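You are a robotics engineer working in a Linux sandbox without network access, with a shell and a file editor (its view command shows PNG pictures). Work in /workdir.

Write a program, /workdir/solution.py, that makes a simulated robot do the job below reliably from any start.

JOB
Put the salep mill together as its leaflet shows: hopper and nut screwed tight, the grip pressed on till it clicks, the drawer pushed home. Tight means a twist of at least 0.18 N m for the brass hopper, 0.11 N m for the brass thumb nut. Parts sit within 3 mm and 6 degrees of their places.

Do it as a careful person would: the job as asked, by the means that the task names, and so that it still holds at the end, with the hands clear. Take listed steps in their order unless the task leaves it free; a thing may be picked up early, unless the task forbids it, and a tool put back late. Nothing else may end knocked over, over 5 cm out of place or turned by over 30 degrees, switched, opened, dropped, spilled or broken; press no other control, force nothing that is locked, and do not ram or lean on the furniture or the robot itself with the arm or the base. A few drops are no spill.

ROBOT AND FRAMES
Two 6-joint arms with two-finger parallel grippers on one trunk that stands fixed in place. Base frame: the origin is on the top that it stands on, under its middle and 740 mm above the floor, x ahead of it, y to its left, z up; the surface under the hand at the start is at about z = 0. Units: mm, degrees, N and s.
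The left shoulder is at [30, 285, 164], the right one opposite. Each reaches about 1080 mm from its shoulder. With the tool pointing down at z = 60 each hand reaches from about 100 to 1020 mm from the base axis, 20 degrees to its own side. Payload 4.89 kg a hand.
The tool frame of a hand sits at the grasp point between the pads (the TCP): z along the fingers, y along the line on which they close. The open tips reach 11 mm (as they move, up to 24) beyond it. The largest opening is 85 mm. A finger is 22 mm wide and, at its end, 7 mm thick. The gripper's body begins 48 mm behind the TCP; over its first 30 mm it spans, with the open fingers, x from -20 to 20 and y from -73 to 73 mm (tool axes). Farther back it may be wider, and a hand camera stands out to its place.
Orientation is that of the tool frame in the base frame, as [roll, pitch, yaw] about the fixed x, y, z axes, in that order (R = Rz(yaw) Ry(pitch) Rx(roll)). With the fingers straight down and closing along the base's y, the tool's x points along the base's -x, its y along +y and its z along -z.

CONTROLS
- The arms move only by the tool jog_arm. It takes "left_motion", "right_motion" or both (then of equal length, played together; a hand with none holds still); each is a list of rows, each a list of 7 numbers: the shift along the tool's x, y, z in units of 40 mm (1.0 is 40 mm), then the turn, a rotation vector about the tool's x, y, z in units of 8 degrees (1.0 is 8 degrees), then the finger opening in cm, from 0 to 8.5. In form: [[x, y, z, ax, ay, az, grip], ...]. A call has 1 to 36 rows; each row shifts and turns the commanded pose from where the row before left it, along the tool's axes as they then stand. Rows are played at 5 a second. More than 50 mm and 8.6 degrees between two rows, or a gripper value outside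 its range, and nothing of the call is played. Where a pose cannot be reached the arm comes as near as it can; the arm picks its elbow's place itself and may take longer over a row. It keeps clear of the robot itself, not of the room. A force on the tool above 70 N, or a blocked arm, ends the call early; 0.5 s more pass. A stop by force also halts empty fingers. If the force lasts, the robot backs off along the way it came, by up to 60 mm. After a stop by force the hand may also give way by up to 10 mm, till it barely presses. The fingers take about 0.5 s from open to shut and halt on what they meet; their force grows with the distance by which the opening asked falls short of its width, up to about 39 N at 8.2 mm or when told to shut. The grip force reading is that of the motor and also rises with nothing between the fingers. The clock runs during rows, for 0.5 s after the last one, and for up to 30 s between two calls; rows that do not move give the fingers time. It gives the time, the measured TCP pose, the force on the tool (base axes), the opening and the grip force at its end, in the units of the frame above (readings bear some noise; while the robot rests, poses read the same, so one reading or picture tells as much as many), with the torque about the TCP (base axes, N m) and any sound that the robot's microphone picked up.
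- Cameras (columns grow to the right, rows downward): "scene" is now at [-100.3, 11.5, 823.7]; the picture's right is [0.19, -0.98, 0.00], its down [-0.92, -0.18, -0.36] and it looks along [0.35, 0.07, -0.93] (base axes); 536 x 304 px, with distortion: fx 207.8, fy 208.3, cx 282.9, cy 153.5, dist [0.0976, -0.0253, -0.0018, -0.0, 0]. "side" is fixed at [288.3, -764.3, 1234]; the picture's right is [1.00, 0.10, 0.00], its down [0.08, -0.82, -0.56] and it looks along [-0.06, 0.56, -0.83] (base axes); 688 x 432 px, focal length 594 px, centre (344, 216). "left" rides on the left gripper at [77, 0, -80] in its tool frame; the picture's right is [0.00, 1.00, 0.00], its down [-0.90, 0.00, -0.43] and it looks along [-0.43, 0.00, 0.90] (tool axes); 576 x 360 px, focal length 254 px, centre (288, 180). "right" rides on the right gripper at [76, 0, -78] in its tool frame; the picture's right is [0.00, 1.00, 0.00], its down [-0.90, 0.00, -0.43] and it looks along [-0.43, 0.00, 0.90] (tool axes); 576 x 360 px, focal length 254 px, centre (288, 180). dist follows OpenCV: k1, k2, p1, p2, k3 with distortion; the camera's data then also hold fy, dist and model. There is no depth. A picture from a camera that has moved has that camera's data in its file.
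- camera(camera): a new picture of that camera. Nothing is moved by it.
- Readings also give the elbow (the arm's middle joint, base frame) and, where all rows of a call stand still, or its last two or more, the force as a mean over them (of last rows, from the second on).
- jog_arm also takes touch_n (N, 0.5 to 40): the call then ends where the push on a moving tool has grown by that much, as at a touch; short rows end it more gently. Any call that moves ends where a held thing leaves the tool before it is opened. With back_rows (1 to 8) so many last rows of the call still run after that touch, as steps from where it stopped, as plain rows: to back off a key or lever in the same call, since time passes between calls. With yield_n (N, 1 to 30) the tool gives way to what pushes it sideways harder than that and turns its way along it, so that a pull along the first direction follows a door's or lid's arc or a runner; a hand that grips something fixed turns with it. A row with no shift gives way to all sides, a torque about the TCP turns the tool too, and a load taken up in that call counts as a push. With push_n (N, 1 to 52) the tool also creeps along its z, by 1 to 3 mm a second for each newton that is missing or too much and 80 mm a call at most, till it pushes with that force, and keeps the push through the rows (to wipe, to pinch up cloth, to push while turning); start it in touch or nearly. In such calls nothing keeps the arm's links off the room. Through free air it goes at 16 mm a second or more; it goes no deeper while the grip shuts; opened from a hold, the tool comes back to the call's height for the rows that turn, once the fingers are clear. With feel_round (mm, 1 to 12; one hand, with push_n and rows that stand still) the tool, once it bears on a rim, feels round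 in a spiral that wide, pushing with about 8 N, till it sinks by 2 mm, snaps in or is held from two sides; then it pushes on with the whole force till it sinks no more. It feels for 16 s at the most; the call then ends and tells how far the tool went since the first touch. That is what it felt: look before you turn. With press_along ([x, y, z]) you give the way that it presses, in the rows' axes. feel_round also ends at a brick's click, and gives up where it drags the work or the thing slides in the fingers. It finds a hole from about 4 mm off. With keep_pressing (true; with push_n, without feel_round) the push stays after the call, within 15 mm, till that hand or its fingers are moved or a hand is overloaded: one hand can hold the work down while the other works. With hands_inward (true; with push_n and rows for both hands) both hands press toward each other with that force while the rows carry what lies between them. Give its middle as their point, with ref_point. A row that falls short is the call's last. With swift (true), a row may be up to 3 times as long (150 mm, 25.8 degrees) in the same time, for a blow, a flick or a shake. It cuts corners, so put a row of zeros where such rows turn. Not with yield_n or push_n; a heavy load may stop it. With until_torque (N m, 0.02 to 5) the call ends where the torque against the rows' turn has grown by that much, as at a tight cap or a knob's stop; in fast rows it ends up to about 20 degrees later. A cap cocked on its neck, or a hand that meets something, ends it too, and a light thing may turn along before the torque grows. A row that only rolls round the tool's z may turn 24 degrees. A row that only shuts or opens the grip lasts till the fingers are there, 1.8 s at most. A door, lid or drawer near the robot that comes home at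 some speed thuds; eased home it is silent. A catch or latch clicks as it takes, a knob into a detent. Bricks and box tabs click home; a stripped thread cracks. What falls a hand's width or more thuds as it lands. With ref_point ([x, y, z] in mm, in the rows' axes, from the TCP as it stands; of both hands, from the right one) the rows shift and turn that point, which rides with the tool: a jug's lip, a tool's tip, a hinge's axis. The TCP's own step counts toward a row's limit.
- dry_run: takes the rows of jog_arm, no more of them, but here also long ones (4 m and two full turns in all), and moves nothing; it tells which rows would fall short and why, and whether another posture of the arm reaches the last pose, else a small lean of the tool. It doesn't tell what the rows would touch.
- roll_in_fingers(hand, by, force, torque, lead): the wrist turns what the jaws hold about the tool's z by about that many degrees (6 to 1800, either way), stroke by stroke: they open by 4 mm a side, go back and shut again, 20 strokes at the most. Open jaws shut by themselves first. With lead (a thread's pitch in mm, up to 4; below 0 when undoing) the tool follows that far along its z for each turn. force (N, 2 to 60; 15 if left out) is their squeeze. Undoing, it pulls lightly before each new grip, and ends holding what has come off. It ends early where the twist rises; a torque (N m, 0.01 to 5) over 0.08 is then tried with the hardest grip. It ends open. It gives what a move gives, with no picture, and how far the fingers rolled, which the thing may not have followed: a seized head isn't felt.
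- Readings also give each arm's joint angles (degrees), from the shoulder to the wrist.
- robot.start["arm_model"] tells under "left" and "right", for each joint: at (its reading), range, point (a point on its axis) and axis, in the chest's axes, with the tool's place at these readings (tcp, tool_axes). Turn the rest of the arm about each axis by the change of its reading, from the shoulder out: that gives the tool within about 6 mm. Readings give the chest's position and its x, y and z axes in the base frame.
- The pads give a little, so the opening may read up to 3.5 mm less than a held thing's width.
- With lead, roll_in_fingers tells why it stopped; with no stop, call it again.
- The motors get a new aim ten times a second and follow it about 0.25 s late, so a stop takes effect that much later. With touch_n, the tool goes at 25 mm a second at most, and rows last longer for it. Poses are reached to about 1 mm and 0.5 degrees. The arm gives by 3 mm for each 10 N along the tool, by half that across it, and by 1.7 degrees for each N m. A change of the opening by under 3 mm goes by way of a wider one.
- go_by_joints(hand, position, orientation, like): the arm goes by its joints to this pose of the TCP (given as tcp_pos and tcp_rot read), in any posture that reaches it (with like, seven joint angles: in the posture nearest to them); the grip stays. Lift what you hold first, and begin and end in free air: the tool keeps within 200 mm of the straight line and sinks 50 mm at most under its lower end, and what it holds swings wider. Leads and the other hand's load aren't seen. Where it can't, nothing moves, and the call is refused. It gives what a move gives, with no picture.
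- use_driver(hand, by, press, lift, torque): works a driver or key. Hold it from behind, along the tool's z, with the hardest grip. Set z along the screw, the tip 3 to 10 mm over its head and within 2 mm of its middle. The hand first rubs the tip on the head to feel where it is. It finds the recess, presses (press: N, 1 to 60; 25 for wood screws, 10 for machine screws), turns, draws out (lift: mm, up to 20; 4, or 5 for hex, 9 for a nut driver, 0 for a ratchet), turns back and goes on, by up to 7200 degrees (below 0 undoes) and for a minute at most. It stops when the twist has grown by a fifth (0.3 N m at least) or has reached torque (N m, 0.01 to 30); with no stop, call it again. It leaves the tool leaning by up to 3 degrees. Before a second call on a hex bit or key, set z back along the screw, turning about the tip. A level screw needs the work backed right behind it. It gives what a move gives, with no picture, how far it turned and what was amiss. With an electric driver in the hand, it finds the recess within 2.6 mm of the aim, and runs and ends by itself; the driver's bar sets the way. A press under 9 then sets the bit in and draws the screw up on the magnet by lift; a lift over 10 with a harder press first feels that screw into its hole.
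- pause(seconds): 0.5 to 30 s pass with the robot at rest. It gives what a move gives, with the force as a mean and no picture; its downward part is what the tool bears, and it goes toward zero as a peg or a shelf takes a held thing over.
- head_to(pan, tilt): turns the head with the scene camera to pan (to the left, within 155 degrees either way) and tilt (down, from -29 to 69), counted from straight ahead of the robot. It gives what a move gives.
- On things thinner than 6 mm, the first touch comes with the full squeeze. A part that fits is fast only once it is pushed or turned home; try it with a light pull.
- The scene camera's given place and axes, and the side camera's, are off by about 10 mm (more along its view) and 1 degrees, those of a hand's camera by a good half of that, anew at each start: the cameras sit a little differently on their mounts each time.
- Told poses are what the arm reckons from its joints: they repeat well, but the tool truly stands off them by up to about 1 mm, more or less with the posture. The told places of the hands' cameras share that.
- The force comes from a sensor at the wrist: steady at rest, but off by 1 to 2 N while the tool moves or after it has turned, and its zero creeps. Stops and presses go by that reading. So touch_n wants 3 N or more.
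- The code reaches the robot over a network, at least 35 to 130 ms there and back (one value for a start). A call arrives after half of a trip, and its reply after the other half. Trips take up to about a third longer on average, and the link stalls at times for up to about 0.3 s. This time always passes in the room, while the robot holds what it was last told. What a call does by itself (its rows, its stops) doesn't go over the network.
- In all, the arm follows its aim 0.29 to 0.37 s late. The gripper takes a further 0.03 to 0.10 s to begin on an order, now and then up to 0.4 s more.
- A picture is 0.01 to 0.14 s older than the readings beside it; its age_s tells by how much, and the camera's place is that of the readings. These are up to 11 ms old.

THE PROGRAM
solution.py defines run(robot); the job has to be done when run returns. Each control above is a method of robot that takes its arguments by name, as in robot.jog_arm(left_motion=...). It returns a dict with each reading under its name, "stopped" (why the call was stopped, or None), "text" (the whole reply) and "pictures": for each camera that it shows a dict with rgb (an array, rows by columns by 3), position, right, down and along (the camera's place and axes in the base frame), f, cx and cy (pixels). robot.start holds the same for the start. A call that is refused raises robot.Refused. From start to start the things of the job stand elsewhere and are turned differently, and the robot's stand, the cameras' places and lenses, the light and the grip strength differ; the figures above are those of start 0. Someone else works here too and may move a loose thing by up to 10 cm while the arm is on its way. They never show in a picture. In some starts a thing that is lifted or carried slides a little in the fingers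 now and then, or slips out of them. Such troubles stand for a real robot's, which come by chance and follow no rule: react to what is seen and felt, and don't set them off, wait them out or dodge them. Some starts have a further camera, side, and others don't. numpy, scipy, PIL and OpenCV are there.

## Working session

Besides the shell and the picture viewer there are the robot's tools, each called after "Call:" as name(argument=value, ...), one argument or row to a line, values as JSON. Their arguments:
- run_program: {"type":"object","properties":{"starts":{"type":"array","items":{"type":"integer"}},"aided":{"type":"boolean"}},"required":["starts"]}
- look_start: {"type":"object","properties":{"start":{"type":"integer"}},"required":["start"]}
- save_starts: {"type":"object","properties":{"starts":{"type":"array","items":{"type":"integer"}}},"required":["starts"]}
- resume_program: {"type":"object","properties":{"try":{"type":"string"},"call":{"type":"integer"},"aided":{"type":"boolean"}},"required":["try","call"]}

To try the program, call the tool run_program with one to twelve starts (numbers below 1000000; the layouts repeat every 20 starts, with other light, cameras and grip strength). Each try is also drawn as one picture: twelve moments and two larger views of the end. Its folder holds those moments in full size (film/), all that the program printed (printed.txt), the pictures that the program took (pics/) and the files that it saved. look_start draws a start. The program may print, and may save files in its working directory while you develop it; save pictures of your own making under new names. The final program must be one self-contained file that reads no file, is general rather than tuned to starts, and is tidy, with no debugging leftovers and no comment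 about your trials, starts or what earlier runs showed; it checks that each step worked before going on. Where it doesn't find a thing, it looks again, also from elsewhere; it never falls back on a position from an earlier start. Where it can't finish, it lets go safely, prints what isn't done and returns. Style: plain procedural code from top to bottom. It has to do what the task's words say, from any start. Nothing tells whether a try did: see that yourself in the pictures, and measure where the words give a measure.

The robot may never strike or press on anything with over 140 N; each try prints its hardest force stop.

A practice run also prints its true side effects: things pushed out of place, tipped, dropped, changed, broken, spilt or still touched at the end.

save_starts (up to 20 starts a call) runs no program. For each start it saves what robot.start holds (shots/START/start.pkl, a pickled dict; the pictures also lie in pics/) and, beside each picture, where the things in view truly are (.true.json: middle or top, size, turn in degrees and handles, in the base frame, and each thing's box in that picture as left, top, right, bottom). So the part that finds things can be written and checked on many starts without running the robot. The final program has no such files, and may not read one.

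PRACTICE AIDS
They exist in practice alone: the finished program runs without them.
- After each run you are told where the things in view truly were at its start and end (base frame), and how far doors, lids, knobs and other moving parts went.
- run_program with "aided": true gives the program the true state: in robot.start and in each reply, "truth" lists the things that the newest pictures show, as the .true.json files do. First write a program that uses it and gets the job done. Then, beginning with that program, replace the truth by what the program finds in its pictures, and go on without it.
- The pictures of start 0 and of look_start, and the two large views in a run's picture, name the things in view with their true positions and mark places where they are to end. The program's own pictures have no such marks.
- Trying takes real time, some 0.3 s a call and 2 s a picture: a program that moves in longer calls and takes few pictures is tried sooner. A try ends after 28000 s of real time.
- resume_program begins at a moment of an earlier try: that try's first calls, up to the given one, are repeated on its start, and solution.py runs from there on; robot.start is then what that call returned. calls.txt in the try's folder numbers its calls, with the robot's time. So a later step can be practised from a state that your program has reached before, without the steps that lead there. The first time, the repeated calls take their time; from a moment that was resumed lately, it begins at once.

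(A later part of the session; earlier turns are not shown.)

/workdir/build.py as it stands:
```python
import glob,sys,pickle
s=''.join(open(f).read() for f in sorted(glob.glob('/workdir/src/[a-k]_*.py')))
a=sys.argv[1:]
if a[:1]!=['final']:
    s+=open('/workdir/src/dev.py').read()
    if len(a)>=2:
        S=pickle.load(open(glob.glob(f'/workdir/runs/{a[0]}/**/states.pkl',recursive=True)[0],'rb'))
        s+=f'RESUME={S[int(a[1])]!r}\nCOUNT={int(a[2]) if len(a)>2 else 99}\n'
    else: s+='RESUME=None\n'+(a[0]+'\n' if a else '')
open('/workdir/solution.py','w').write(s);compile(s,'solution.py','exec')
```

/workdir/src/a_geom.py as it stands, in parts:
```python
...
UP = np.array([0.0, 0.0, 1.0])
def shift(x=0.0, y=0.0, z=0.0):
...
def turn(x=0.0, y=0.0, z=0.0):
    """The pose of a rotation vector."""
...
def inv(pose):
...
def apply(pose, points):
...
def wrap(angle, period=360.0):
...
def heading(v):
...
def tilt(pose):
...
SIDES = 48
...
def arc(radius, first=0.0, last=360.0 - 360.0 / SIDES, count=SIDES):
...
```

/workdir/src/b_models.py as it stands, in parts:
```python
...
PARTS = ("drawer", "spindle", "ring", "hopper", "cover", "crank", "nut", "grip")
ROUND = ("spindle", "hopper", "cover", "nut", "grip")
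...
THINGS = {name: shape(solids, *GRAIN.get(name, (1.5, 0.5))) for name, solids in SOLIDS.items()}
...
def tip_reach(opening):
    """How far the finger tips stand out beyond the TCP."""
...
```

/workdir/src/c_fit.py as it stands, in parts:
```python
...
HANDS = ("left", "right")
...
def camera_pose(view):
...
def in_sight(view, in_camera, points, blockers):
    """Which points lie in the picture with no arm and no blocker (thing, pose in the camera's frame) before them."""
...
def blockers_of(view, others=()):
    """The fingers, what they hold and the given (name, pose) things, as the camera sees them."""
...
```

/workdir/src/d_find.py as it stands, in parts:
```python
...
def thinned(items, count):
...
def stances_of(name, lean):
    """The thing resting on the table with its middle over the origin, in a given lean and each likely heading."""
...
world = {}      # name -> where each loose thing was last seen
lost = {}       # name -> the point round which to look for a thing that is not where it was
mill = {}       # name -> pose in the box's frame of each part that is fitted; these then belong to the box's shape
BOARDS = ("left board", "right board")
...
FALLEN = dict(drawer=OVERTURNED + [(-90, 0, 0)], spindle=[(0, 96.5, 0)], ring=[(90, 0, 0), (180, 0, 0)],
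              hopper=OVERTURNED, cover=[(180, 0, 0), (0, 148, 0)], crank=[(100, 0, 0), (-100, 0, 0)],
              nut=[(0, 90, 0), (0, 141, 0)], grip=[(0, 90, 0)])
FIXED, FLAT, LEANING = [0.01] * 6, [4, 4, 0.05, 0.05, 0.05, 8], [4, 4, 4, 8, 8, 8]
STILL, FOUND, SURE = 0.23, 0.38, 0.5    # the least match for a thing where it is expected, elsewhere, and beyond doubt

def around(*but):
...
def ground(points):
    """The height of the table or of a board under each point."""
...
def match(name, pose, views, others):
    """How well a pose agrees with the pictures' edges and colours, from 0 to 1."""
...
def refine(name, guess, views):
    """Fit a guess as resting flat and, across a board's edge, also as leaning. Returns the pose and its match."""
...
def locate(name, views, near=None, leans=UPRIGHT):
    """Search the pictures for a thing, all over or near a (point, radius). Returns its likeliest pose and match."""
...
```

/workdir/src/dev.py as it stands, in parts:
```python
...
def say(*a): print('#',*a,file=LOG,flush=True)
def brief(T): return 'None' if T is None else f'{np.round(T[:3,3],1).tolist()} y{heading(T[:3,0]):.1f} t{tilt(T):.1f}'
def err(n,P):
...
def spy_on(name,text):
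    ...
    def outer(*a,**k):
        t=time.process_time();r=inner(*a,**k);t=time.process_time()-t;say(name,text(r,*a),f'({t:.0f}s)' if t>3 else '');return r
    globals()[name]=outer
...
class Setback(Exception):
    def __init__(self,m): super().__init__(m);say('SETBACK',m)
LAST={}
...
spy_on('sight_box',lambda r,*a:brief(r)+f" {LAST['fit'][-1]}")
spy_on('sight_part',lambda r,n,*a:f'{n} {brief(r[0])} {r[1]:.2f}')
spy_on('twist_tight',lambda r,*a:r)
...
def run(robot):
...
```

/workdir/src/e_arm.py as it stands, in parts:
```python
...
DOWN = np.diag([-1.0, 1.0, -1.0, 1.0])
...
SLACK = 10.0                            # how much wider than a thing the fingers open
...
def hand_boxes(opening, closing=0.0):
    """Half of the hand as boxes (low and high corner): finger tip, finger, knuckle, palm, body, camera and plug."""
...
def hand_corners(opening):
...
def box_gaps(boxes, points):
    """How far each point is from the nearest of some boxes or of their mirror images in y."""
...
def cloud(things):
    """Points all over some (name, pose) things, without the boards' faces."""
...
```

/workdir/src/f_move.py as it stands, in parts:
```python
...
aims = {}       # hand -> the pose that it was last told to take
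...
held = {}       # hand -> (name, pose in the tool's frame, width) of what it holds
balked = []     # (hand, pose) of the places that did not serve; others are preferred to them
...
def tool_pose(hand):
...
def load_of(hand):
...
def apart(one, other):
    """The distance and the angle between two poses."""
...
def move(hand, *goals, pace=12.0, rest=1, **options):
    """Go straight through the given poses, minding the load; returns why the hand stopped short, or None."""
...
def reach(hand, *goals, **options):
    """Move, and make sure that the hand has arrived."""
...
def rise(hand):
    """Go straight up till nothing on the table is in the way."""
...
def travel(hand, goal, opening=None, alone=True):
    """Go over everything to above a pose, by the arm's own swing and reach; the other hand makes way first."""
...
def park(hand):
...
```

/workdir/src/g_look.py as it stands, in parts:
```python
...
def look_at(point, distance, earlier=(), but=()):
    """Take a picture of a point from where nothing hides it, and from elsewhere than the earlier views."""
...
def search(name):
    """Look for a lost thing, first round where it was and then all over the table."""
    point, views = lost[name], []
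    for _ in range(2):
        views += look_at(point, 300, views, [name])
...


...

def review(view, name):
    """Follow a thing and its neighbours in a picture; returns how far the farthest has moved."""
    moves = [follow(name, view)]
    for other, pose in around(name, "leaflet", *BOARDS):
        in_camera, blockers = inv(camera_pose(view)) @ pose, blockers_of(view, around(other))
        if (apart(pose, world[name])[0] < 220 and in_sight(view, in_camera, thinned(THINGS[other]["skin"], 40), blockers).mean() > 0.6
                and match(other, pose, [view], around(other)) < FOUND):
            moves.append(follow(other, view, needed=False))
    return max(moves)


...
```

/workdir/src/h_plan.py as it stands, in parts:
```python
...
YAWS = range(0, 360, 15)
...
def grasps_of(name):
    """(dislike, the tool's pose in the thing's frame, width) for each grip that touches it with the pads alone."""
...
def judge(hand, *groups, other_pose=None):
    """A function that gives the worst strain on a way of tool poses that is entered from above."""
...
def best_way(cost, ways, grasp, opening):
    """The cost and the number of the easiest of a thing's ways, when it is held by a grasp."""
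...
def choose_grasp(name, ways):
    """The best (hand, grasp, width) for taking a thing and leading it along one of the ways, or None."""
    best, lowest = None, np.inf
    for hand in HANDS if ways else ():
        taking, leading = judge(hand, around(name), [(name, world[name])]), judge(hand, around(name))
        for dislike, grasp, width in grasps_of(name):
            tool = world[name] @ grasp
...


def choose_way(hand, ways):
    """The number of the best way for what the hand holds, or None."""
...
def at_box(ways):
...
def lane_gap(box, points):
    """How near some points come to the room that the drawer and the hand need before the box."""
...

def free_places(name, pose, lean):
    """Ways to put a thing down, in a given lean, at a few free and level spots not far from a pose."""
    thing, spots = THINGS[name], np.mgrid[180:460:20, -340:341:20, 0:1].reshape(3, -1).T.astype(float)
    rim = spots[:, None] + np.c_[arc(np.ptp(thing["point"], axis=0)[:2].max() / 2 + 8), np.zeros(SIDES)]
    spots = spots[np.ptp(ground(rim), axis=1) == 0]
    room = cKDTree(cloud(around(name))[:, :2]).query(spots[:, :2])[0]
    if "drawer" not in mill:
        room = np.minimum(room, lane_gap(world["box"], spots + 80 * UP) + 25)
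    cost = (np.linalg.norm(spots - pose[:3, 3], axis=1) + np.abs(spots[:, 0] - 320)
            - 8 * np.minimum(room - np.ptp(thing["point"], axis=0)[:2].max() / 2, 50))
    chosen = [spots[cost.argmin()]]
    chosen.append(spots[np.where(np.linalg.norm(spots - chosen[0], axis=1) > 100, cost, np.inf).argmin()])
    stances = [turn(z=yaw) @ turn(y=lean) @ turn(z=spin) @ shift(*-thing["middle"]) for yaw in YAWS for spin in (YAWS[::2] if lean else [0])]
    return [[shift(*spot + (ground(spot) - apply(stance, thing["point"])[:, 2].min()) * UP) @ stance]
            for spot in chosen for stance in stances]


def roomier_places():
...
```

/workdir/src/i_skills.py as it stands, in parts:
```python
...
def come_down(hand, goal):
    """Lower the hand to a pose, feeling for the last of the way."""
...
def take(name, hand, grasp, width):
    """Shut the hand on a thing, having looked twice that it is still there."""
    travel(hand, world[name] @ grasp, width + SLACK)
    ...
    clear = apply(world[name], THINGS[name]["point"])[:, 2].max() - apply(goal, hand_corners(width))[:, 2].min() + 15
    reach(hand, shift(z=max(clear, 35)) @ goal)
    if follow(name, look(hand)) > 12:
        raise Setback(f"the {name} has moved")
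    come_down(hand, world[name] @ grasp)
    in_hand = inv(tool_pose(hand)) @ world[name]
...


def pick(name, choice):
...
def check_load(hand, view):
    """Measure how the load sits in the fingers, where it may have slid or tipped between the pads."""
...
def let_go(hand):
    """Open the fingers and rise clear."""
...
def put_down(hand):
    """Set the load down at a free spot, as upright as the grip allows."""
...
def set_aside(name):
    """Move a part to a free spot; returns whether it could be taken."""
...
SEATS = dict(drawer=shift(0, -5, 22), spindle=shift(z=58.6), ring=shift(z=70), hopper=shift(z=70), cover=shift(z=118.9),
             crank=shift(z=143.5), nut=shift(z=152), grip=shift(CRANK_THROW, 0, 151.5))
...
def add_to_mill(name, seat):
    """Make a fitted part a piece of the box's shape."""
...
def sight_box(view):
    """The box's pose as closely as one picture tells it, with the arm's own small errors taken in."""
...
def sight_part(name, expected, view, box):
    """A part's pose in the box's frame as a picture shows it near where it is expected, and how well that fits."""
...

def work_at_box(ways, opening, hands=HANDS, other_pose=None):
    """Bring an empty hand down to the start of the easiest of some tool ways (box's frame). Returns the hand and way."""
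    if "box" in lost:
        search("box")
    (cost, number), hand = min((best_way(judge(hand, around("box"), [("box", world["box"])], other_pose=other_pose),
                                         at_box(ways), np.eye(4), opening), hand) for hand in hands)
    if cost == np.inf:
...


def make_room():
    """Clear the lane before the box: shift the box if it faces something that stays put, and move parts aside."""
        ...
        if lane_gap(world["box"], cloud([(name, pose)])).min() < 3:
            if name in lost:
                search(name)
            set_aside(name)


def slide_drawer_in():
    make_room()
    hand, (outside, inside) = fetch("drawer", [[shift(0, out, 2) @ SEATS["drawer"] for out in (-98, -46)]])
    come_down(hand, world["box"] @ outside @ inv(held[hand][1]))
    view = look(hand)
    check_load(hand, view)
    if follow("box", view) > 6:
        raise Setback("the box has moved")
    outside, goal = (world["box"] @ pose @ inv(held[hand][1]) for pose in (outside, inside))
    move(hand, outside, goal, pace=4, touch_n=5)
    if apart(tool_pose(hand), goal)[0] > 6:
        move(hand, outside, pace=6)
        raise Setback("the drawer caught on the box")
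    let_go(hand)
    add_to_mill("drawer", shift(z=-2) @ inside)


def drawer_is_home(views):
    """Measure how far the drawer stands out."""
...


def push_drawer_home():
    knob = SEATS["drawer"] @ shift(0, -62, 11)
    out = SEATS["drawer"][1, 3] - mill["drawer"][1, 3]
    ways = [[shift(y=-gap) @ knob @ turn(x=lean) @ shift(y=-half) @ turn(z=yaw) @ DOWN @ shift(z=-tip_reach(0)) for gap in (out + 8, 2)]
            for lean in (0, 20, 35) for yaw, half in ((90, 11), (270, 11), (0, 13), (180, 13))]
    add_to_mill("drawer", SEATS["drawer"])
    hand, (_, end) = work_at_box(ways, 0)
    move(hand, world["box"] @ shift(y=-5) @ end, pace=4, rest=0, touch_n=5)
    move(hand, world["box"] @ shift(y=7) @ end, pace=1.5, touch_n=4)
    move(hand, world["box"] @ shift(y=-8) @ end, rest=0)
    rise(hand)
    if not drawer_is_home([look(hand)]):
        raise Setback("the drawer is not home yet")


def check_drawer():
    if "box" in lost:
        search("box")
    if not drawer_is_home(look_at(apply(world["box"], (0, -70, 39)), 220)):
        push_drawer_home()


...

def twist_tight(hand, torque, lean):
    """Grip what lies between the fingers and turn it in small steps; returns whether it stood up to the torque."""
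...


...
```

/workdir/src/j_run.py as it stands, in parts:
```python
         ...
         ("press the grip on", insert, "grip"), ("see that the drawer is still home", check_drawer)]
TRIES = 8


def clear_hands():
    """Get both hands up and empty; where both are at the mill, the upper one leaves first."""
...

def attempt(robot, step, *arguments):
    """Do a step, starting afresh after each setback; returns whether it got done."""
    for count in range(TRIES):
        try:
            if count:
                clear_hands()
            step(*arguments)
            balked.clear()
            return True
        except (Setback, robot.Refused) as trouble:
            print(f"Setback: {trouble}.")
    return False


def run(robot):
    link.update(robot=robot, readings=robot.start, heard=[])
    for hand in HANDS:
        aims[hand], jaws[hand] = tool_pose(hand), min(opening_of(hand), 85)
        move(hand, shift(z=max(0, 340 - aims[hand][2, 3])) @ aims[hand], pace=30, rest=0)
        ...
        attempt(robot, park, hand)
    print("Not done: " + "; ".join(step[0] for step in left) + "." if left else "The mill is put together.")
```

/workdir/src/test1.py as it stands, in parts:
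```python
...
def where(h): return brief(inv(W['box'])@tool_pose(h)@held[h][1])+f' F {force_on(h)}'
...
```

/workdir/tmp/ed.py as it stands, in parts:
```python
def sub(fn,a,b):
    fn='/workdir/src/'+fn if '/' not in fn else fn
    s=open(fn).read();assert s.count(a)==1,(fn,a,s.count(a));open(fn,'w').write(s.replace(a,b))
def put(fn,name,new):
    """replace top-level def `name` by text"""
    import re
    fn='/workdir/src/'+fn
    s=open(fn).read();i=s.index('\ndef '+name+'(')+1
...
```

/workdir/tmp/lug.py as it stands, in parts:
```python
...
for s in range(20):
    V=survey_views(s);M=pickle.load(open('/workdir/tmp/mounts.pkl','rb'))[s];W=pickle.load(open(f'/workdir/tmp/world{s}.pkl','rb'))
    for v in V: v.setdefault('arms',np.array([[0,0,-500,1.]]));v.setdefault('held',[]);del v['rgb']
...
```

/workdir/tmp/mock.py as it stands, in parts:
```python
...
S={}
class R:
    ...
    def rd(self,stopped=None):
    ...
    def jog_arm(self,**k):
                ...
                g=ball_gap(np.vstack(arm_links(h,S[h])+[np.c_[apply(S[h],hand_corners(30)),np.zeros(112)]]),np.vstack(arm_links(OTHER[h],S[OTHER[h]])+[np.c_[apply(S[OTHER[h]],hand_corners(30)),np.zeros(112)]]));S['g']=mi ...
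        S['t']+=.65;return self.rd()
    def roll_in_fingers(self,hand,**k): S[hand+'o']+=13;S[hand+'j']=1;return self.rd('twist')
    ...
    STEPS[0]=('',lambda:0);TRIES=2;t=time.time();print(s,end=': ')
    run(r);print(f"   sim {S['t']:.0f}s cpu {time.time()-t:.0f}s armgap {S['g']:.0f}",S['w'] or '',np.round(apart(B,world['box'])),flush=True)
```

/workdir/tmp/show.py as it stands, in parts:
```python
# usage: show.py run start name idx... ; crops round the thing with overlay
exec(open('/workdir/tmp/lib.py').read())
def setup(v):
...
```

```bash
cd /workdir && export OMP_NUM_THREADS=1 OPENBLAS_NUM_THREADS=1; python - <<'E'
exec(open('/workdir/tmp/ed.py').read())
sub('d_find.py','STILL, FOUND, SURE = 0.23,','STILL, FOUND, SURE = 0.27,')
put('g_look.py','follow','''
def shown_share(name, view):
    in_camera = inv(camera_pose(view)) @ world[name]
    return in_sight(view, in_camera, thinned(THINGS[name]["skin"], 60), blockers_of(view, around(name))).mean()


def follow(name, view, needed=True):
    """Bring a thing's pose up to date from a picture, if that shows enough of it; returns how far it has moved."""
    before, middle, shown = world[name], THINGS[name]["middle"], shown_share(name, view) > 0.25
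    pose, score = refine(name, before, [view])
    if score < SURE:
        moved, better = locate(name, [view], (apply(before, middle), 130))
        if better > max(score + 0.08, FOUND):
            pose, score, shown = moved, better, True
    if shown and score > STILL:
        spin = heading((inv(pose) @ before)[:, 0])
        world[name] = pose @ turn(z=spin if name in ROUND else spin - wrap(spin, 180 if name == "ring" else 360))
    elif shown and needed:
        lost[name] = apply(before, middle)
        balked.append((view["hand"], view["tool"]))
        raise Setback(f"the {name} is not where it was")
    return max(apart(before, world[name]))
''')
put('g_look.py','review','''
def review(view, name):
    """Follow a thing and its neighbours in a picture; returns how far the farthest has moved."""
    moves = [follow(name, view)]
    for other, pose in around(name, "leaflet", *BOARDS):
        if apart(pose, world[name])[0] < 220 and shown_share(other, view) > 0.6 and match(other, pose, [view], around(other)) < FOUND:
            moves.append(follow(other, view, needed=False))
    return max(moves)
''')
sub('g_look.py','''    """Look for a lost thing, first round where it was and then all over the table."""
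    point, views = lost[name], []
''','''    """If a thing is lost, look for it, first round where it was and then all over the table."""
    if name not in lost:
        return
    point, views = lost[name], []
''')
# (d)
put('h_plan.py','free_places','''
def free_places(name, pose, lean):
    """Ways to put a thing down, in a given lean, at a few free and level spots not far from a pose."""
    thing, spots = THINGS[name], np.mgrid[160:500:15, -400:401:15, 0:1].reshape(3, -1).T.astype(float)
    half = np.hypot(*apply(turn(y=lean), thing["point"] - thing["middle"]).T[:2]).max()
    room = cKDTree(cloud(around(name))[:, :2]).query(spots[:, :2])[0] - half
    if "drawer" not in mill:
        room = np.minimum(room, lane_gap(world["box"], spots + 80 * UP) + 25 - half)
    uneven = np.ptp(ground(spots[:, None] + np.c_[arc(half + 5), np.zeros(SIDES)]), axis=1)
    cost = (np.linalg.norm(spots - pose[:3, 3], axis=1) + np.abs(spots[:, 0] - 320) + 80 * uneven
            - np.where(room > 10, 8 * np.minimum(room, 50), -np.inf))
    chosen = [spots[cost.argmin()]]
    chosen.append(spots[np.where(np.linalg.norm(spots - chosen[0], axis=1) > 100, cost, cost + 1e4).argmin()])
    stances = [turn(z=yaw) @ turn(y=lean) @ turn(z=spin) @ shift(*-thing["middle"]) for yaw in YAWS for spin in (YAWS[::2] if lean else [0])]
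    return [[shift(*spot + (ground(spot) - apply(stance, thing["point"])[:, 2].min()) * UP) @ stance]
            for spot in chosen for stance in stances]
''')
sub('h_plan.py','''    best, lowest = None, np.inf
''','''    best, lowest = None, np.inf
    if name in ROUND and tilt(world[name]) > 3:
        world[name] = world[name] @ turn(z=heading(world[name][2]))
''')
# take: skip a second look from the same place
sub('i_skills.py','''    reach(hand, shift(z=max(clear, 35)) @ goal)
    if follow(name, look(hand)) > 12:
        raise Setback(f"the {name} has moved")
''','''    if aims[hand][2, 3] > goal[2, 3] + max(clear, 35) + 15:
        reach(hand, shift(z=max(clear, 35)) @ goal)
        if follow(name, look(hand)) > 12:
            raise Setback(f"the {name} has moved")
''')
sub('i_skills.py','having looked twice that it is still there','having looked that it is still there')
put('i_skills.py','fetch','''
def get_hold(name, ways):
    """Take a part so that it can be led along one of its ways, first moving it or its neighbours if need be."""
    for hand in list(held):
        if held[hand][0] == name and choose_way(hand, at_box(ways)) is not None:
            return hand
        put_down(hand)
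    for _ in range(4):
        search(name)
        choice = choose_grasp(name, at_box(ways))
        if choice:
            return pick(name, choice)
        neighbours = sorted((part for part in PARTS if part in world and part not in lost),
                            key=lambda part: apart(world[part], world[name])[0])
        any(set_aside(part) for part in neighbours[:3])
    raise Setback(f"no grip on the {name} lets it be fitted")


def fetch(name, ways):
    """Bring a part to above the start of one of its ways (in the box's frame). Returns the hand and that way."""
    hand = get_hold(name, ways)
    for _ in range(3):
        number = choose_way(hand, at_box(ways))
        if number is None:
            break
        travel(hand, world["box"] @ ways[number][0] @ inv(held[hand][1]))
        view, in_hand = look(hand), held[hand][1]
        check_load(hand, view)
        if review(dict(view, held=load_of(hand)), "box") < 12 and max(apart(in_hand, held[hand][1])) < 4:
            return hand, ways[number]
    raise Setback(f"the {name} can't be brought to its place as it is held")
''')
sub('i_skills.py','''def work_at_box(ways, opening, hands=HANDS, other_pose=None):''','''def view_of_box(point):
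    """A picture of a point of the box's frame."""
    views = look_at(apply(world["box"], point), 220)
    if not views:
        raise Setback("there is no room to look at the box")
    return views[0]


def work_at_box(ways, opening, hands=HANDS, other_pose=None):''')
sub('i_skills.py','''    if "box" in lost:
        search("box")
    (cost''','''    (cost''')
sub('i_skills.py','''            if name in lost:
                search(name)
''','''            search(name)
''')
put('i_skills.py','slide_drawer_in','''
def slide_drawer_in():
    if not held:
        make_room()
    hand, (outside, inside) = fetch("drawer", [[shift(0, out, 2) @ SEATS["drawer"] for out in (-98, -46)]])
    come_down(hand, world["box"] @ outside @ inv(held[hand][1]))
    view = look(hand)
    check_load(hand, view)
    if follow("box", view) > 6:
        raise Setback("the box has moved")
    outside, goal = (world["box"] @ pose @ inv(held[hand][1]) for pose in (outside, inside))
    move(hand, outside, goal, pace=4, touch_n=5)
    if apart(tool_pose(hand), goal)[0] > 6 or not move(hand, shift(z=-7) @ goal, pace=1.2, touch_n=3):
        move(hand, outside, pace=6)
        raise Setback("the drawer missed its opening")
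    let_go(hand)
    add_to_mill("drawer", shift(z=-2) @ inside)
''')
put('i_skills.py','drawer_is_home','''
def sight_drawer(view):
    """Measure how far the drawer stands out of the box."""
    box = sight_box(view)
    pose, score = max((sight_part("drawer", shift(y=-out) @ SEATS["drawer"], view, box) for out in range(0, 60, 5)),
                      key=lambda found: found[1])
    if score < STILL:
        balked.append((view["hand"], view["tool"]))
        raise Setback("the drawer is not to be seen in the box")
    add_to_mill("drawer", pose)
    return SEATS["drawer"][1, 3] - pose[1, 3]
''')
put('i_skills.py','push_drawer_home','''
def push_drawer_home():
    """Push on the knob with shut fingers till the drawer is seen to be home."""
    view, knob = view_of_box((0, -70, 39)), SEATS["drawer"] @ shift(0, -62, 11)
    for _ in range(3):
        out = sight_drawer(view)
        if out < 1.8:
            return
        ends = [knob @ turn(x=lean) @ shift(y=-half) @ turn(z=yaw) @ DOWN @ shift(z=-tip_reach(0))
                for lean in (0, 20, 35) for yaw, half in ((90, 11), (270, 11), (0, 13), (180, 13))]
        body = cloud([("bare box", np.eye(4))] + [part for part in mill.items() if part[0] != "drawer"])
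        hand, (start,) = work_at_box([[shift(y=-out - 8) @ end] for end in ends
                                      if box_gaps(hand_boxes(0), apply(inv(end), body)).min() > 3], 0)
        move(hand, world["box"] @ shift(y=out + 3) @ start, pace=4, rest=0, touch_n=5)
        move(hand, world["box"] @ shift(y=out + 15) @ start, pace=1.2, touch_n=4)
        move(hand, world["box"] @ shift(y=out) @ start, rest=0)
        rise(hand)
        view = look(hand)
    raise Setback("the drawer does not go home")
''')
put('i_skills.py','check_drawer','')
sub('i_skills.py','''    if "box" in lost:
        search("box")
    view = look_at(apply(world["box"], (0, 0, 150)), 220, but=["box"])[0]
''','''    view = view_of_box((0, 0, 175))
''')
sub('j_run.py','check_drawer','push_drawer_home')
sub('j_run.py','TRIES = 8','TRIES = 10')
put('j_run.py','clear_hands','''
def clear_hands(keep_load=False):
    """Get both hands up; where both are at the mill, the upper one leaves first."""
    upper, lower = sorted(HANDS, key=lambda hand: -aims[hand][2, 3])
    for hand in (upper, lower):
        if hand in held:
            rise(hand)
        else:
            let_go(hand)
        park(upper)
    search("box")
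    for hand in [] if keep_load else list(held):
        put_down(hand)
''')
put('j_run.py','attempt','''
def attempt(robot, step, *arguments):
    """Do a step, starting afresh after each setback and with a new grip after every third; returns whether it got done."""
    with_load = 0
    for count in range(TRIES):
        try:
            if count:
                clear_hands(keep_load=with_load < 3)
            step(*arguments)
            balked.clear()
            return True
        except (Setback, robot.Refused) as trouble:
            print(f"Setback: {trouble}.")
            with_load = with_load % 3 + 1 if held else 0
            if step is not take_stock and count % 2:
                lost["box"] = apply(world["box"], (0, 0, 40))
    return False
''')
sub('dev.py','''spy_on('sight_part',lambda r,n,*a:f'{n} {brief(r[0])} {r[1]:.2f}')''','''spy_on('sight_part',lambda r,n,*a:None if n=='drawer' else f'{n} {brief(r[0])} {r[1]:.2f}')
spy_on('sight_drawer',lambda r,*a:f'{r:.1f}'+err('drawer',world['box']@mill['drawer']))''')
sub('dev.py',''';say(name,text(r,*a),f'({t:.0f}s)' if t>3 else '');return r''',''';x=text(r,*a)
        if x is not None: say(name,x,f'({t:.0f}s)' if t>3 else '')
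        return r''')
sub('dev.py',"say('SETBACK',m)","say('SETBACK',m,{k:v for k,v in LAST.items() if k in m} or '')")
sub('/workdir/tmp/mock.py','''def twist_tight''','''def sight_drawer(v):
    S['d']=S.get('d',0)+1
    if S['d']%3==1: return 46
    add_to_mill('drawer',SEATS['drawer']);return 0
def search(n): lost.pop(n,0)
def twist_tight''')
E
(python tmp/mock.py 0 1 2 3 4 5 6 7 8 9 > tmp/o1 2>&1 &  python tmp/mock.py 10 11 12 13 14 15 16 17 18 19 > tmp/o2 2>&1; wait); cat tmp/o1 tmp/o2 | sed 's/The mill is put together./OK/' | cut -c1-220 | tr -d '\n' | sed 's/\]/]\n/g'
```

```text
0: dra l12 Setback: the drawer missed its opening.Setback: the drawer missed its opening.Not done: slide the drawer in; push the drawer home; stand the spindle in the box; seat the ring burr; set the hopper on; screw the hopper tight; put the cover on; put the crank on; set the nut on; screw the nut tight; t   sim 70s cpu 2s armgap 62  [0. 0.]
1: box l0 dra l0 Setback: the drawer missed its opening.Setback: the drawer missed its opening.Not done: slide the drawer in; push the drawer home; stand the spindle in the box; seat the ring burr; set the hopper on; screw the hopper tight; put the cover on; put the crank on; set the nut on; screw the nut tight; t   sim 87s cpu 2s armgap 157  [49. 24.]
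2: dra l0 Setback: the drawer missed its opening.Setback: the drawer missed its opening.Not done: slide the drawer in; push the drawer home; stand the spindle in the box; seat the ring burr; set the hopper on; screw the hopper tight; put the cover on; put the crank on; set the nut on; screw the nut tight; t   sim 71s cpu 1s armgap 51  [0. 0.]
3: dra l12 Setback: the drawer missed its opening.Setback: the drawer missed its opening.Not done: slide the drawer in; push the drawer home; stand the spindle in the box; seat the ring burr; set the hopper on; screw the hopper tight; put the cover on; put the crank on; set the nut on; screw the nut tight; t   sim 71s cpu 1s armgap 271  [0. 0.]
4: hop l0 dra l38 Setback: the drawer missed its opening.Setback: the drawer missed its opening.Not done: slide the drawer in; push the drawer home; stand the spindle in the box; seat the ring burr; set the hopper on; screw the hopper tight; put the cover on; put the crank on; set the nut on; screw the nut tight; t   sim 91s cpu 2s armgap 130  [0. 0.]
5: hop l0 dra l0 Setback: the drawer missed its opening.Setback: the drawer missed its opening.Not done: slide the drawer in; push the drawer home; stand the spindle in the box; seat the ring burr; set the hopper on; screw the hopper tight; put the cover on; put the crank on; set the nut on; screw the nut tight; t   sim 99s cpu 1s armgap 34  [0. 0.]
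6: dra l0 Setback: the drawer missed its opening.Setback: the drawer missed its opening.Setback: there is no place to put the drawer down.Setback: there is no place to put the drawer down.Not done: slide the drawer in; push the drawer home; stand the spindle in the box; seat the ring burr; set the hopper on; screw the hopper tight; put the cover on; put the crank on; set the nut on; screw the nut tight; t   sim 56s cpu 1s armgap 185  [0. 0.]
7: cov l0 dra l0 Setback: the drawer missed its opening.Setback: the drawer missed its opening.Not done: slide the drawer in; push the drawer home; stand the spindle in the box; seat the ring burr; set the hopper on; screw the hopper tight; put the cover on; put the crank on; set the nut on; screw the nut tight; t   sim 102s cpu 3s armgap 32  [0. 0.]
8: dra l12 Setback: the drawer missed its opening.Setback: the drawer missed its opening.Not done: slide the drawer in; push the drawer home; stand the spindle in the box; seat the ring burr; set the hopper on; screw the hopper tight; put the cover on; put the crank on; set the nut on; screw the nut tight; t   sim 68s cpu 1s armgap 187  [0. 0.]
9: dra l0 Setback: the drawer missed its opening.Setback: the drawer missed its opening.Not done: slide the drawer in; push the drawer home; stand the spindle in the box; seat the ring burr; set the hopper on; screw the hopper tight; put the cover on; put the crank on; set the nut on; screw the nut tight; t   sim 75s cpu 1s armgap 9  [0. 0.]
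10: cra r0 dra l25 Setback: the drawer missed its opening.Setback: the drawer missed its opening.Not done: slide the drawer in; push the drawer home; stand the spindle in the box; seat the ring burr; set the hopper on; screw the hopper tight; put the cover on; put the crank on; set the nut on; screw the nut tight; t   sim 96s cpu 3s armgap 124  [0. 0.]
11: dra l25 Setback: the drawer missed its opening.Setback: the drawer missed its opening.Not done: slide the drawer in; push the drawer home; stand the spindle in the box; seat the ring burr; set the hopper on; screw the hopper tight; put the cover on; put the crank on; set the nut on; screw the nut tight; t   sim 69s cpu 1s armgap 210  [0. 0.]
12: dra l0 Setback: the drawer missed its opening.Setback: the drawer missed its opening.Setback: there is no place to put the drawer down.Setback: there is no place to put the drawer down.Not done: slide the drawer in; push the drawer home; stand the spindle in the box; seat the ring burr; set the hopper on; screw the hopper tight; put the cover on; put the crank on; set the nut on; screw the nut tight; t   sim 58s cpu 1s armgap 142  [0. 0.]
13: dra l0 Setback: the drawer missed its opening.Setback: the drawer missed its opening.Not done: slide the drawer in; push the drawer home; stand the spindle in the box; seat the ring burr; set the hopper on; screw the hopper tight; put the cover on; put the crank on; set the nut on; screw the nut tight; t   sim 71s cpu 1s armgap 164  [0. 0.]
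14: dra l12 Setback: the drawer missed its opening.Setback: the drawer missed its opening.Not done: slide the drawer in; push the drawer home; stand the spindle in the box; seat the ring burr; set the hopper on; screw the hopper tight; put the cover on; put the crank on; set the nut on; screw the nut tight; t   sim 68s cpu 1s armgap 191  [0. 0.]
15: box l0 dra l0 Setback: the drawer missed its opening.Setback: the drawer missed its opening.Not done: slide the drawer in; push the drawer home; stand the spindle in the box; seat the ring burr; set the hopper on; screw the hopper tight; put the cover on; put the crank on; set the nut on; screw the nut tight; t   sim 92s cpu 2s armgap 81  [16.  0.]
16: dra l12 Setback: the drawer missed its opening.Setback: the drawer missed its opening.Not done: slide the drawer in; push the drawer home; stand the spindle in the box; seat the ring burr; set the hopper on; screw the hopper tight; put the cover on; put the crank on; set the nut on; screw the nut tight; t   sim 73s cpu 1s armgap 108  [0. 0.]
17: hop l0 dra l0 Setback: the drawer missed its opening.Setback: the drawer missed its opening.Not done: slide the drawer in; push the drawer home; stand the spindle in the box; seat the ring burr; set the hopper on; screw the hopper tight; put the cover on; put the crank on; set the nut on; screw the nut tight; t   sim 93s cpu 2s armgap 217  [0. 0.]
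18: box l0 dra l12 Setback: the drawer missed its opening.Setback: the drawer missed its opening.Not done: slide the drawer in; push the drawer home; stand the spindle in the box; seat the ring burr; set the hopper on; screw the hopper tight; put the cover on; put the crank on; set the nut on; screw the nut tight; t   sim 81s cpu 1s armgap 205  [18. 16.]
19: dra l0 Setback: the drawer missed its opening.Setback: the drawer missed its opening.Not done: slide the drawer in; push the drawer home; stand the spindle in the box; seat the ring burr; set the hopper on; screw the hopper tight; put the cover on; put the crank on; set the nut on; screw the nut tight; t   sim 69s cpu 1s armgap 95  [0. 0.]
```

```bash
cd /workdir && export OMP_NUM_THREADS=1 OPENBLAS_NUM_THREADS=1; python - <<'E'
exec(open('/workdir/tmp/ed.py').read())
sub('/workdir/tmp/mock.py',"S['t']+=.65;return self.rd()","S['t']+=.65;return self.rd('touch' if k.get('touch_n')==3 else None)")
sub('/workdir/tmp/mock.py',"    run(r);print(","    _p=print;print=lambda *a,**k:_p(*[str(x)[:60] for x in a],end=' ');run(r);print=_p;print(")
sub('h_plan.py','''    chosen = [spots[cost.argmin()]]
    chosen.append(spots[np.where(np.linalg.norm(spots - chosen[0], axis=1) > 100, cost, cost + 1e4).argmin()])
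''','''    chosen = []
    while len(chosen) < 4 and cost.min() < np.inf:
        chosen.append(spots[cost.argmin()])
        cost[(np.linalg.norm(spots - chosen[-1], axis=1) < 90) | (cost > cost.min() + 600)] = np.inf
''')
E
(python tmp/mock.py 0 1 2 3 4 5 6 7 8 9 > tmp/o1 2>&1 &  python tmp/mock.py 10 11 12 13 14 15 16 17 18 19 > tmp/o2 2>&1; wait); cat tmp/o1 tmp/o2 | sed 's/The mill is put together./OK/' | cut -c1-260
```

```text
0: dra l12 spi l0 rin l25 (4s) hop l0 cov r12 cra r0 nut r0 gri r0 OK    sim 328s cpu 21s armgap 39  [0. 0.]
1: box l0 dra l0 spi l0 rin l25 hop l0 cov l0 cra r0 nut r0 gri r0 OK    sim 332s cpu 14s armgap 38  [49. 24.]
2: dra l0 spi l0 rin l25 hop l0 cov r0 cra r0 nut r0 gri l0 OK    sim 342s cpu 12s armgap 50  [0. 0.]
3: dra l12 spi l25 rin l25 (3s) hop l0 cov r0 cra r0 nut r0 gri r0 OK    sim 316s cpu 15s armgap 38  [0. 0.]
4: hop l0 dra l38 spi l0 rin l25 hop l0 cov r0 cra r0 nut r25 gri r0 OK    sim 345s cpu 15s armgap 44  [0. 0.]
5: hop l0 dra l0 spi l0 rin l25 (3s) hop l0 cov l0 cra r0 nut r0 gri r0 OK    sim 335s cpu 14s armgap 37  [0. 0.]
6: dra l0 spi l0 rin None rin None rin l90 rin l25 hop l0 cov r0 cra r0 nut r0 gri r0 OK    sim 347s cpu 16s armgap 37  [0. 0.]
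7: cov l0 dra l0 spi l0 rin l25 hop l0 cov l0 cra r0 nut l0 gri r0 OK    sim 347s cpu 13s armgap 38  [0. 0.]
8: dra l12 spi l0 rin l25 hop l0 cov r0 cra r0 nut l0 gri r0 OK    sim 321s cpu 13s armgap 37  [0. 0.]
9: dra l0 spi l0 rin l25 hop l0 cov r0 cra r0 nut l0 gri r0 OK    sim 331s cpu 11s armgap 38  [0. 0.]
10: cra l0 dra l25 spi l0 rin l25 (4s) hop l0 cov r0 cra l0 nut r0 gri r0 OK    sim 352s cpu 21s armgap 37  [0. 0.]
11: dra l25 spi l0 rin l25 (3s) hop l12 cov r0 cra r0 nut r12 gri r0 OK    sim 324s cpu 17s armgap 37  [0. 0.]
12: dra l0 spi None spi l90 spi None spi l90 spi None spi l90 spi None spi l90 Setback: no grip on the spindle lets it be fitted. spi None spi l90 spi None spi l90 spi None spi l90 spi None spi l90 Setback: no grip on the spindle lets it be fitted. Not done: s
13: dra l0 spi l0 rin l25 hop l0 cov r0 cra r0 nut r12 gri None gri None gri r90 gri None gri None gri r90 gri None gri None gri r90 gri None gri None gri r90 Setback: no grip on the grip lets it be fitted. gri None gri None gri r90 gri None gri None gri r90 g
14: dra l12 spi l0 rin l25 hop l0 cov r0 cra l0 nut r0 gri r0 OK    sim 331s cpu 14s armgap 37  [0. 0.]
15: box l0 dra l0 spi l0 rin l25 hop l0 cov r0 cra r0 nut r0 gri l0 OK    sim 363s cpu 15s armgap 38  [16.  0.]
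16: dra l12 spi l0 rin l25 hop l0 cov r0 cra l0 nut r0 gri r38 OK    sim 337s cpu 12s armgap 37  [0. 0.]
17: hop l0 dra l0 spi l0 rin l25 hop l0 cov r0 cra r0 nut r0 gri r0 OK    sim 349s cpu 12s armgap 38  [0. 0.]
18: box l0 dra l12 spi l0 rin l25 hop l0 cov l0 cra l0 nut r0 gri r0 OK    sim 323s cpu 13s armgap 37  [18. 16.]
19: dra l0 spi l0 rin l25 hop l0 cov r0 cra r0 nut r0 gri r0 OK    sim 327s cpu 12s armgap 51  [0. 0.]
```

```bash
cd /workdir && export OMP_NUM_THREADS=1 OPENBLAS_NUM_THREADS=1; python - <<'E'
exec(open('/workdir/tmp/lib.py').read())
for s,n in ((12,'spindle'),(13,'grip')):
    world.clear();mill.clear();world.update(pickle.load(open(f'/workdir/tmp/world{s}.pkl','rb')));world['leaflet'][2,3]=0
    for p in PARTS[:PARTS.index(n)]: add_to_mill(p,SEATS[p])
    print(n,brief(world[n]),'box',brief(world['box']))
    world[n]=shift(330,200 if s==12 else -200,10)@stances_of(n,FALLEN[n][0])[18];world[n]=world[n]@turn(z=heading(world[n][2]))
    ways=at_box([[SEATS[n]@turn(z=y)] for y in YAWS]);h='left' if s==12 else 'right'
    taking, leading = judge(h, around(n), [(n, world[n])]), judge(h, around(n))
    for d,g,w in grasps_of(n):
        T=world[n]@g
        if abs(T[2,1])<.1 and T[2,2]<-.4:
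            c=apply(T,hand_corners(w+SLACK));print(brief(g),'floor',(c[:,2]-ground(c)).min().round(1),taking([T],w+SLACK),best_way(leading,ways,g,w+SLACK))
E
```

```text
spindle [159.6, 195.5, 15.5] yaw -18.1 tilt 96.5 box [291.0, 2.0, 0.0] yaw -89.0 tilt 0.0
[10.3, 0.0, 79.1] yaw 180.0 tilt 142.0 floor -16.8 inf (np.float64(1.4538626181308092), 9)
[10.3, -0.0, 79.1] yaw -0.0 tilt 142.0 floor -5.4 inf (np.float64(1.2311080975682616), 15)
[13.3, 0.0, 65.1] yaw 180.0 tilt 142.0 floor -22.1 inf (np.float64(1.513403436387914), 9)
[13.3, -0.0, 65.1] yaw -0.0 tilt 142.0 floor -0.8 inf (np.float64(1.291367567384658), 15)
[12.8, 0.0, 76.7] yaw 180.0 tilt 130.0 floor -5.3 inf (np.float64(1.8791797006277702), 10)
[15.2, 0.0, 67.4] yaw 180.0 tilt 142.0 floor -20.6 inf (np.float64(1.4877948305703161), 9)
[12.8, -0.0, 76.7] yaw -0.0 tilt 130.0 floor -5.3 inf (np.float64(1.6486477985360362), 15)
[15.2, -0.0, 67.4] yaw -0.0 tilt 142.0 floor 0.8 inf (np.float64(1.266338259234372), 15)
[16.6, 0.0, 61.9] yaw 180.0 tilt 130.0 floor 0.2 inf (np.float64(1.949853847378663), 10)
[16.6, -0.0, 61.9] yaw -0.0 tilt 130.0 floor 0.2 inf (np.float64(1.728101441747435), 15)
[18.9, 0.0, 63.8] yaw 180.0 tilt 130.0 floor 2.2 inf (np.float64(1.925128485518669), 10)
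[18.9, -0.0, 63.8] yaw -0.0 tilt 130.0 floor 2.2 inf (np.float64(1.7127058300394273), 15)
[16.7, 0.0, 66.0] yaw 180.0 tilt 90.0 floor -1.0 inf (inf, 0)
[16.7, -0.0, 66.0] yaw -0.0 tilt 90.0 floor -1.0 inf (inf, 0)
[21.7, 0.0, 48.0] yaw 180.0 tilt 90.0 floor 6.1 inf (inf, 0)
[21.7, -0.0, 48.0] yaw -0.0 tilt 90.0 floor 6.1 inf (inf, 0)
[24.7, 0.0, 48.0] yaw 180.0 tilt 90.0 floor 9.0 inf (inf, 0)
[24.7, -0.0, 48.0] yaw -0.0 tilt 90.0 floor 9.0 inf (inf, 0)
[13.6, 0.0, 56.4] yaw 0.0 tilt 55.0 floor -4.1 inf (inf, 0)
[13.6, -0.0, 56.4] yaw 180.0 tilt 55.0 floor -4.1 inf (inf, 0)
[17.7, 0.0, 35.6] yaw 0.0 tilt 55.0 floor 2.4 2.2807828782392363 (inf, 0)
[17.7, -0.0, 35.6] yaw 180.0 tilt 55.0 floor 2.4 inf (inf, 0)
[20.2, 0.0, 33.9] yaw 0.0 tilt 55.0 floor 5.0 2.1722654129120587 (inf, 0)
[20.2, -0.0, 33.9] yaw 180.0 tilt 55.0 floor 5.0 inf (inf, 0)
grip [27.5, -212.9, 11.9] yaw -157.2 tilt 90.0 box [164.0, -10.0, 0.0] yaw 84.0 tilt 0.0
[6.9, 0.0, 33.8] yaw 180.0 tilt 155.0 floor -38.0 inf (np.float64(1.4810214178625645), 19)
[6.9, -0.0, 33.8] yaw -0.0 tilt 155.0 floor -1.1 inf (np.float64(1.3226602384743726), 12)
[10.0, 0.0, 31.8] yaw 180.0 tilt 142.0 floor -7.6 inf (np.float64(1.9707580535656177), 20)
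[9.4, 0.0, 39.2] yaw 180.0 tilt 155.0 floor -35.5 inf (np.float64(1.4630426321270185), 18)
[10.0, -0.0, 31.8] yaw -0.0 tilt 142.0 floor -1.2 inf (np.float64(1.6544821653010602), 12)
[9.4, -0.0, 39.2] yaw -0.0 tilt 155.0 floor 1.5 inf (np.float64(1.2988825994883924), 12)
[12.5, 0.0, 29.5] yaw 180.0 tilt 130.0 floor -0.7 inf (np.float64(2.35626726277255), 15)
[13.7, 0.0, 36.6] yaw 180.0 tilt 142.0 floor -3.9 inf (np.float64(1.7681408391908096), 16)
[12.5, -0.0, 29.5] yaw -0.0 tilt 130.0 floor -0.7 inf (np.float64(2.1775625373494925), 13)
[13.7, -0.0, 36.6] yaw -0.0 tilt 142.0 floor 2.5 inf (np.float64(1.640895843712285), 12)
[17.1, 0.0, 33.3] yaw 180.0 tilt 130.0 floor 3.9 inf (np.float64(2.183535139592705), 15)
[17.1, -0.0, 33.3] yaw -0.0 tilt 130.0 floor 3.9 inf (np.float64(2.110623004876638), 12)
[16.3, 0.0, 19.0] yaw 180.0 tilt 90.0 floor 4.7 1.4546387117934425 (inf, 0)
[16.3, -0.0, 19.0] yaw -0.0 tilt 90.0 floor 4.7 2.3678885751370786 (inf, 0)
[22.3, 0.0, 19.0] yaw 180.0 tilt 90.0 floor 10.7 1.4546387117934425 (inf, 0)
[22.3, -0.0, 19.0] yaw -0.0 tilt 90.0 floor 10.7 2.3678885751370786 (inf, 0)
[13.3, 0.0, 9.7] yaw 0.0 tilt 55.0 floor -0.3 inf (inf, 0)
[13.3, -0.0, 9.7] yaw 180.0 tilt 55.0 floor -0.3 inf (inf, 0)
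[18.3, 0.0, 6.2] yaw 0.0 tilt 55.0 floor 4.6 2.068069273936449 (inf, 0)
[18.3, -0.0, 6.2] yaw 180.0 tilt 55.0 floor 4.6 inf (inf, 0)
```

```bash
cd /workdir && export OMP_NUM_THREADS=1 OPENBLAS_NUM_THREADS=1; python - <<'E'
exec(open('/workdir/tmp/ed.py').read())
sub('h_plan.py','''            for spot in chosen for stance in stances]''','''            for spot in chosen for stance in stances if lean < 80 or stance[1, 2] * np.sign(spot[1]) > 0.85]''')
sub('h_plan.py','''at a few free and level spots not far from a pose."""''','''at a few free spots near a pose; lying, its top points outward."""''')
E
(python tmp/mock.py 12 > tmp/o1 2>&1 &  python tmp/mock.py 13 > tmp/o2 2>&1; wait); cat tmp/o1 tmp/o2 | sed 's/The mill is put together./OK/' | cut -c1-260; python build.py
```

```text
12: dra l0 spi None spi l90 spi None spi l90 spi None spi l90 spi None spi l90 Setback: no grip on the spindle lets it be fitted. spi None spi l90 spi None spi l90 spi None spi l90 spi None spi l90 Setback: no grip on the spindle lets it be fitted. Not done: s
13: dra l0 spi l0 rin l25 hop l0 cov r0 (3s) cra r0 nut r12 gri None gri None gri r90 gri None gri None gri r90 gri None gri None gri r90 gri None gri None gri r90 Setback: no grip on the grip lets it be fitted. gri None gri None gri r90 gri None gri None gri 
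```

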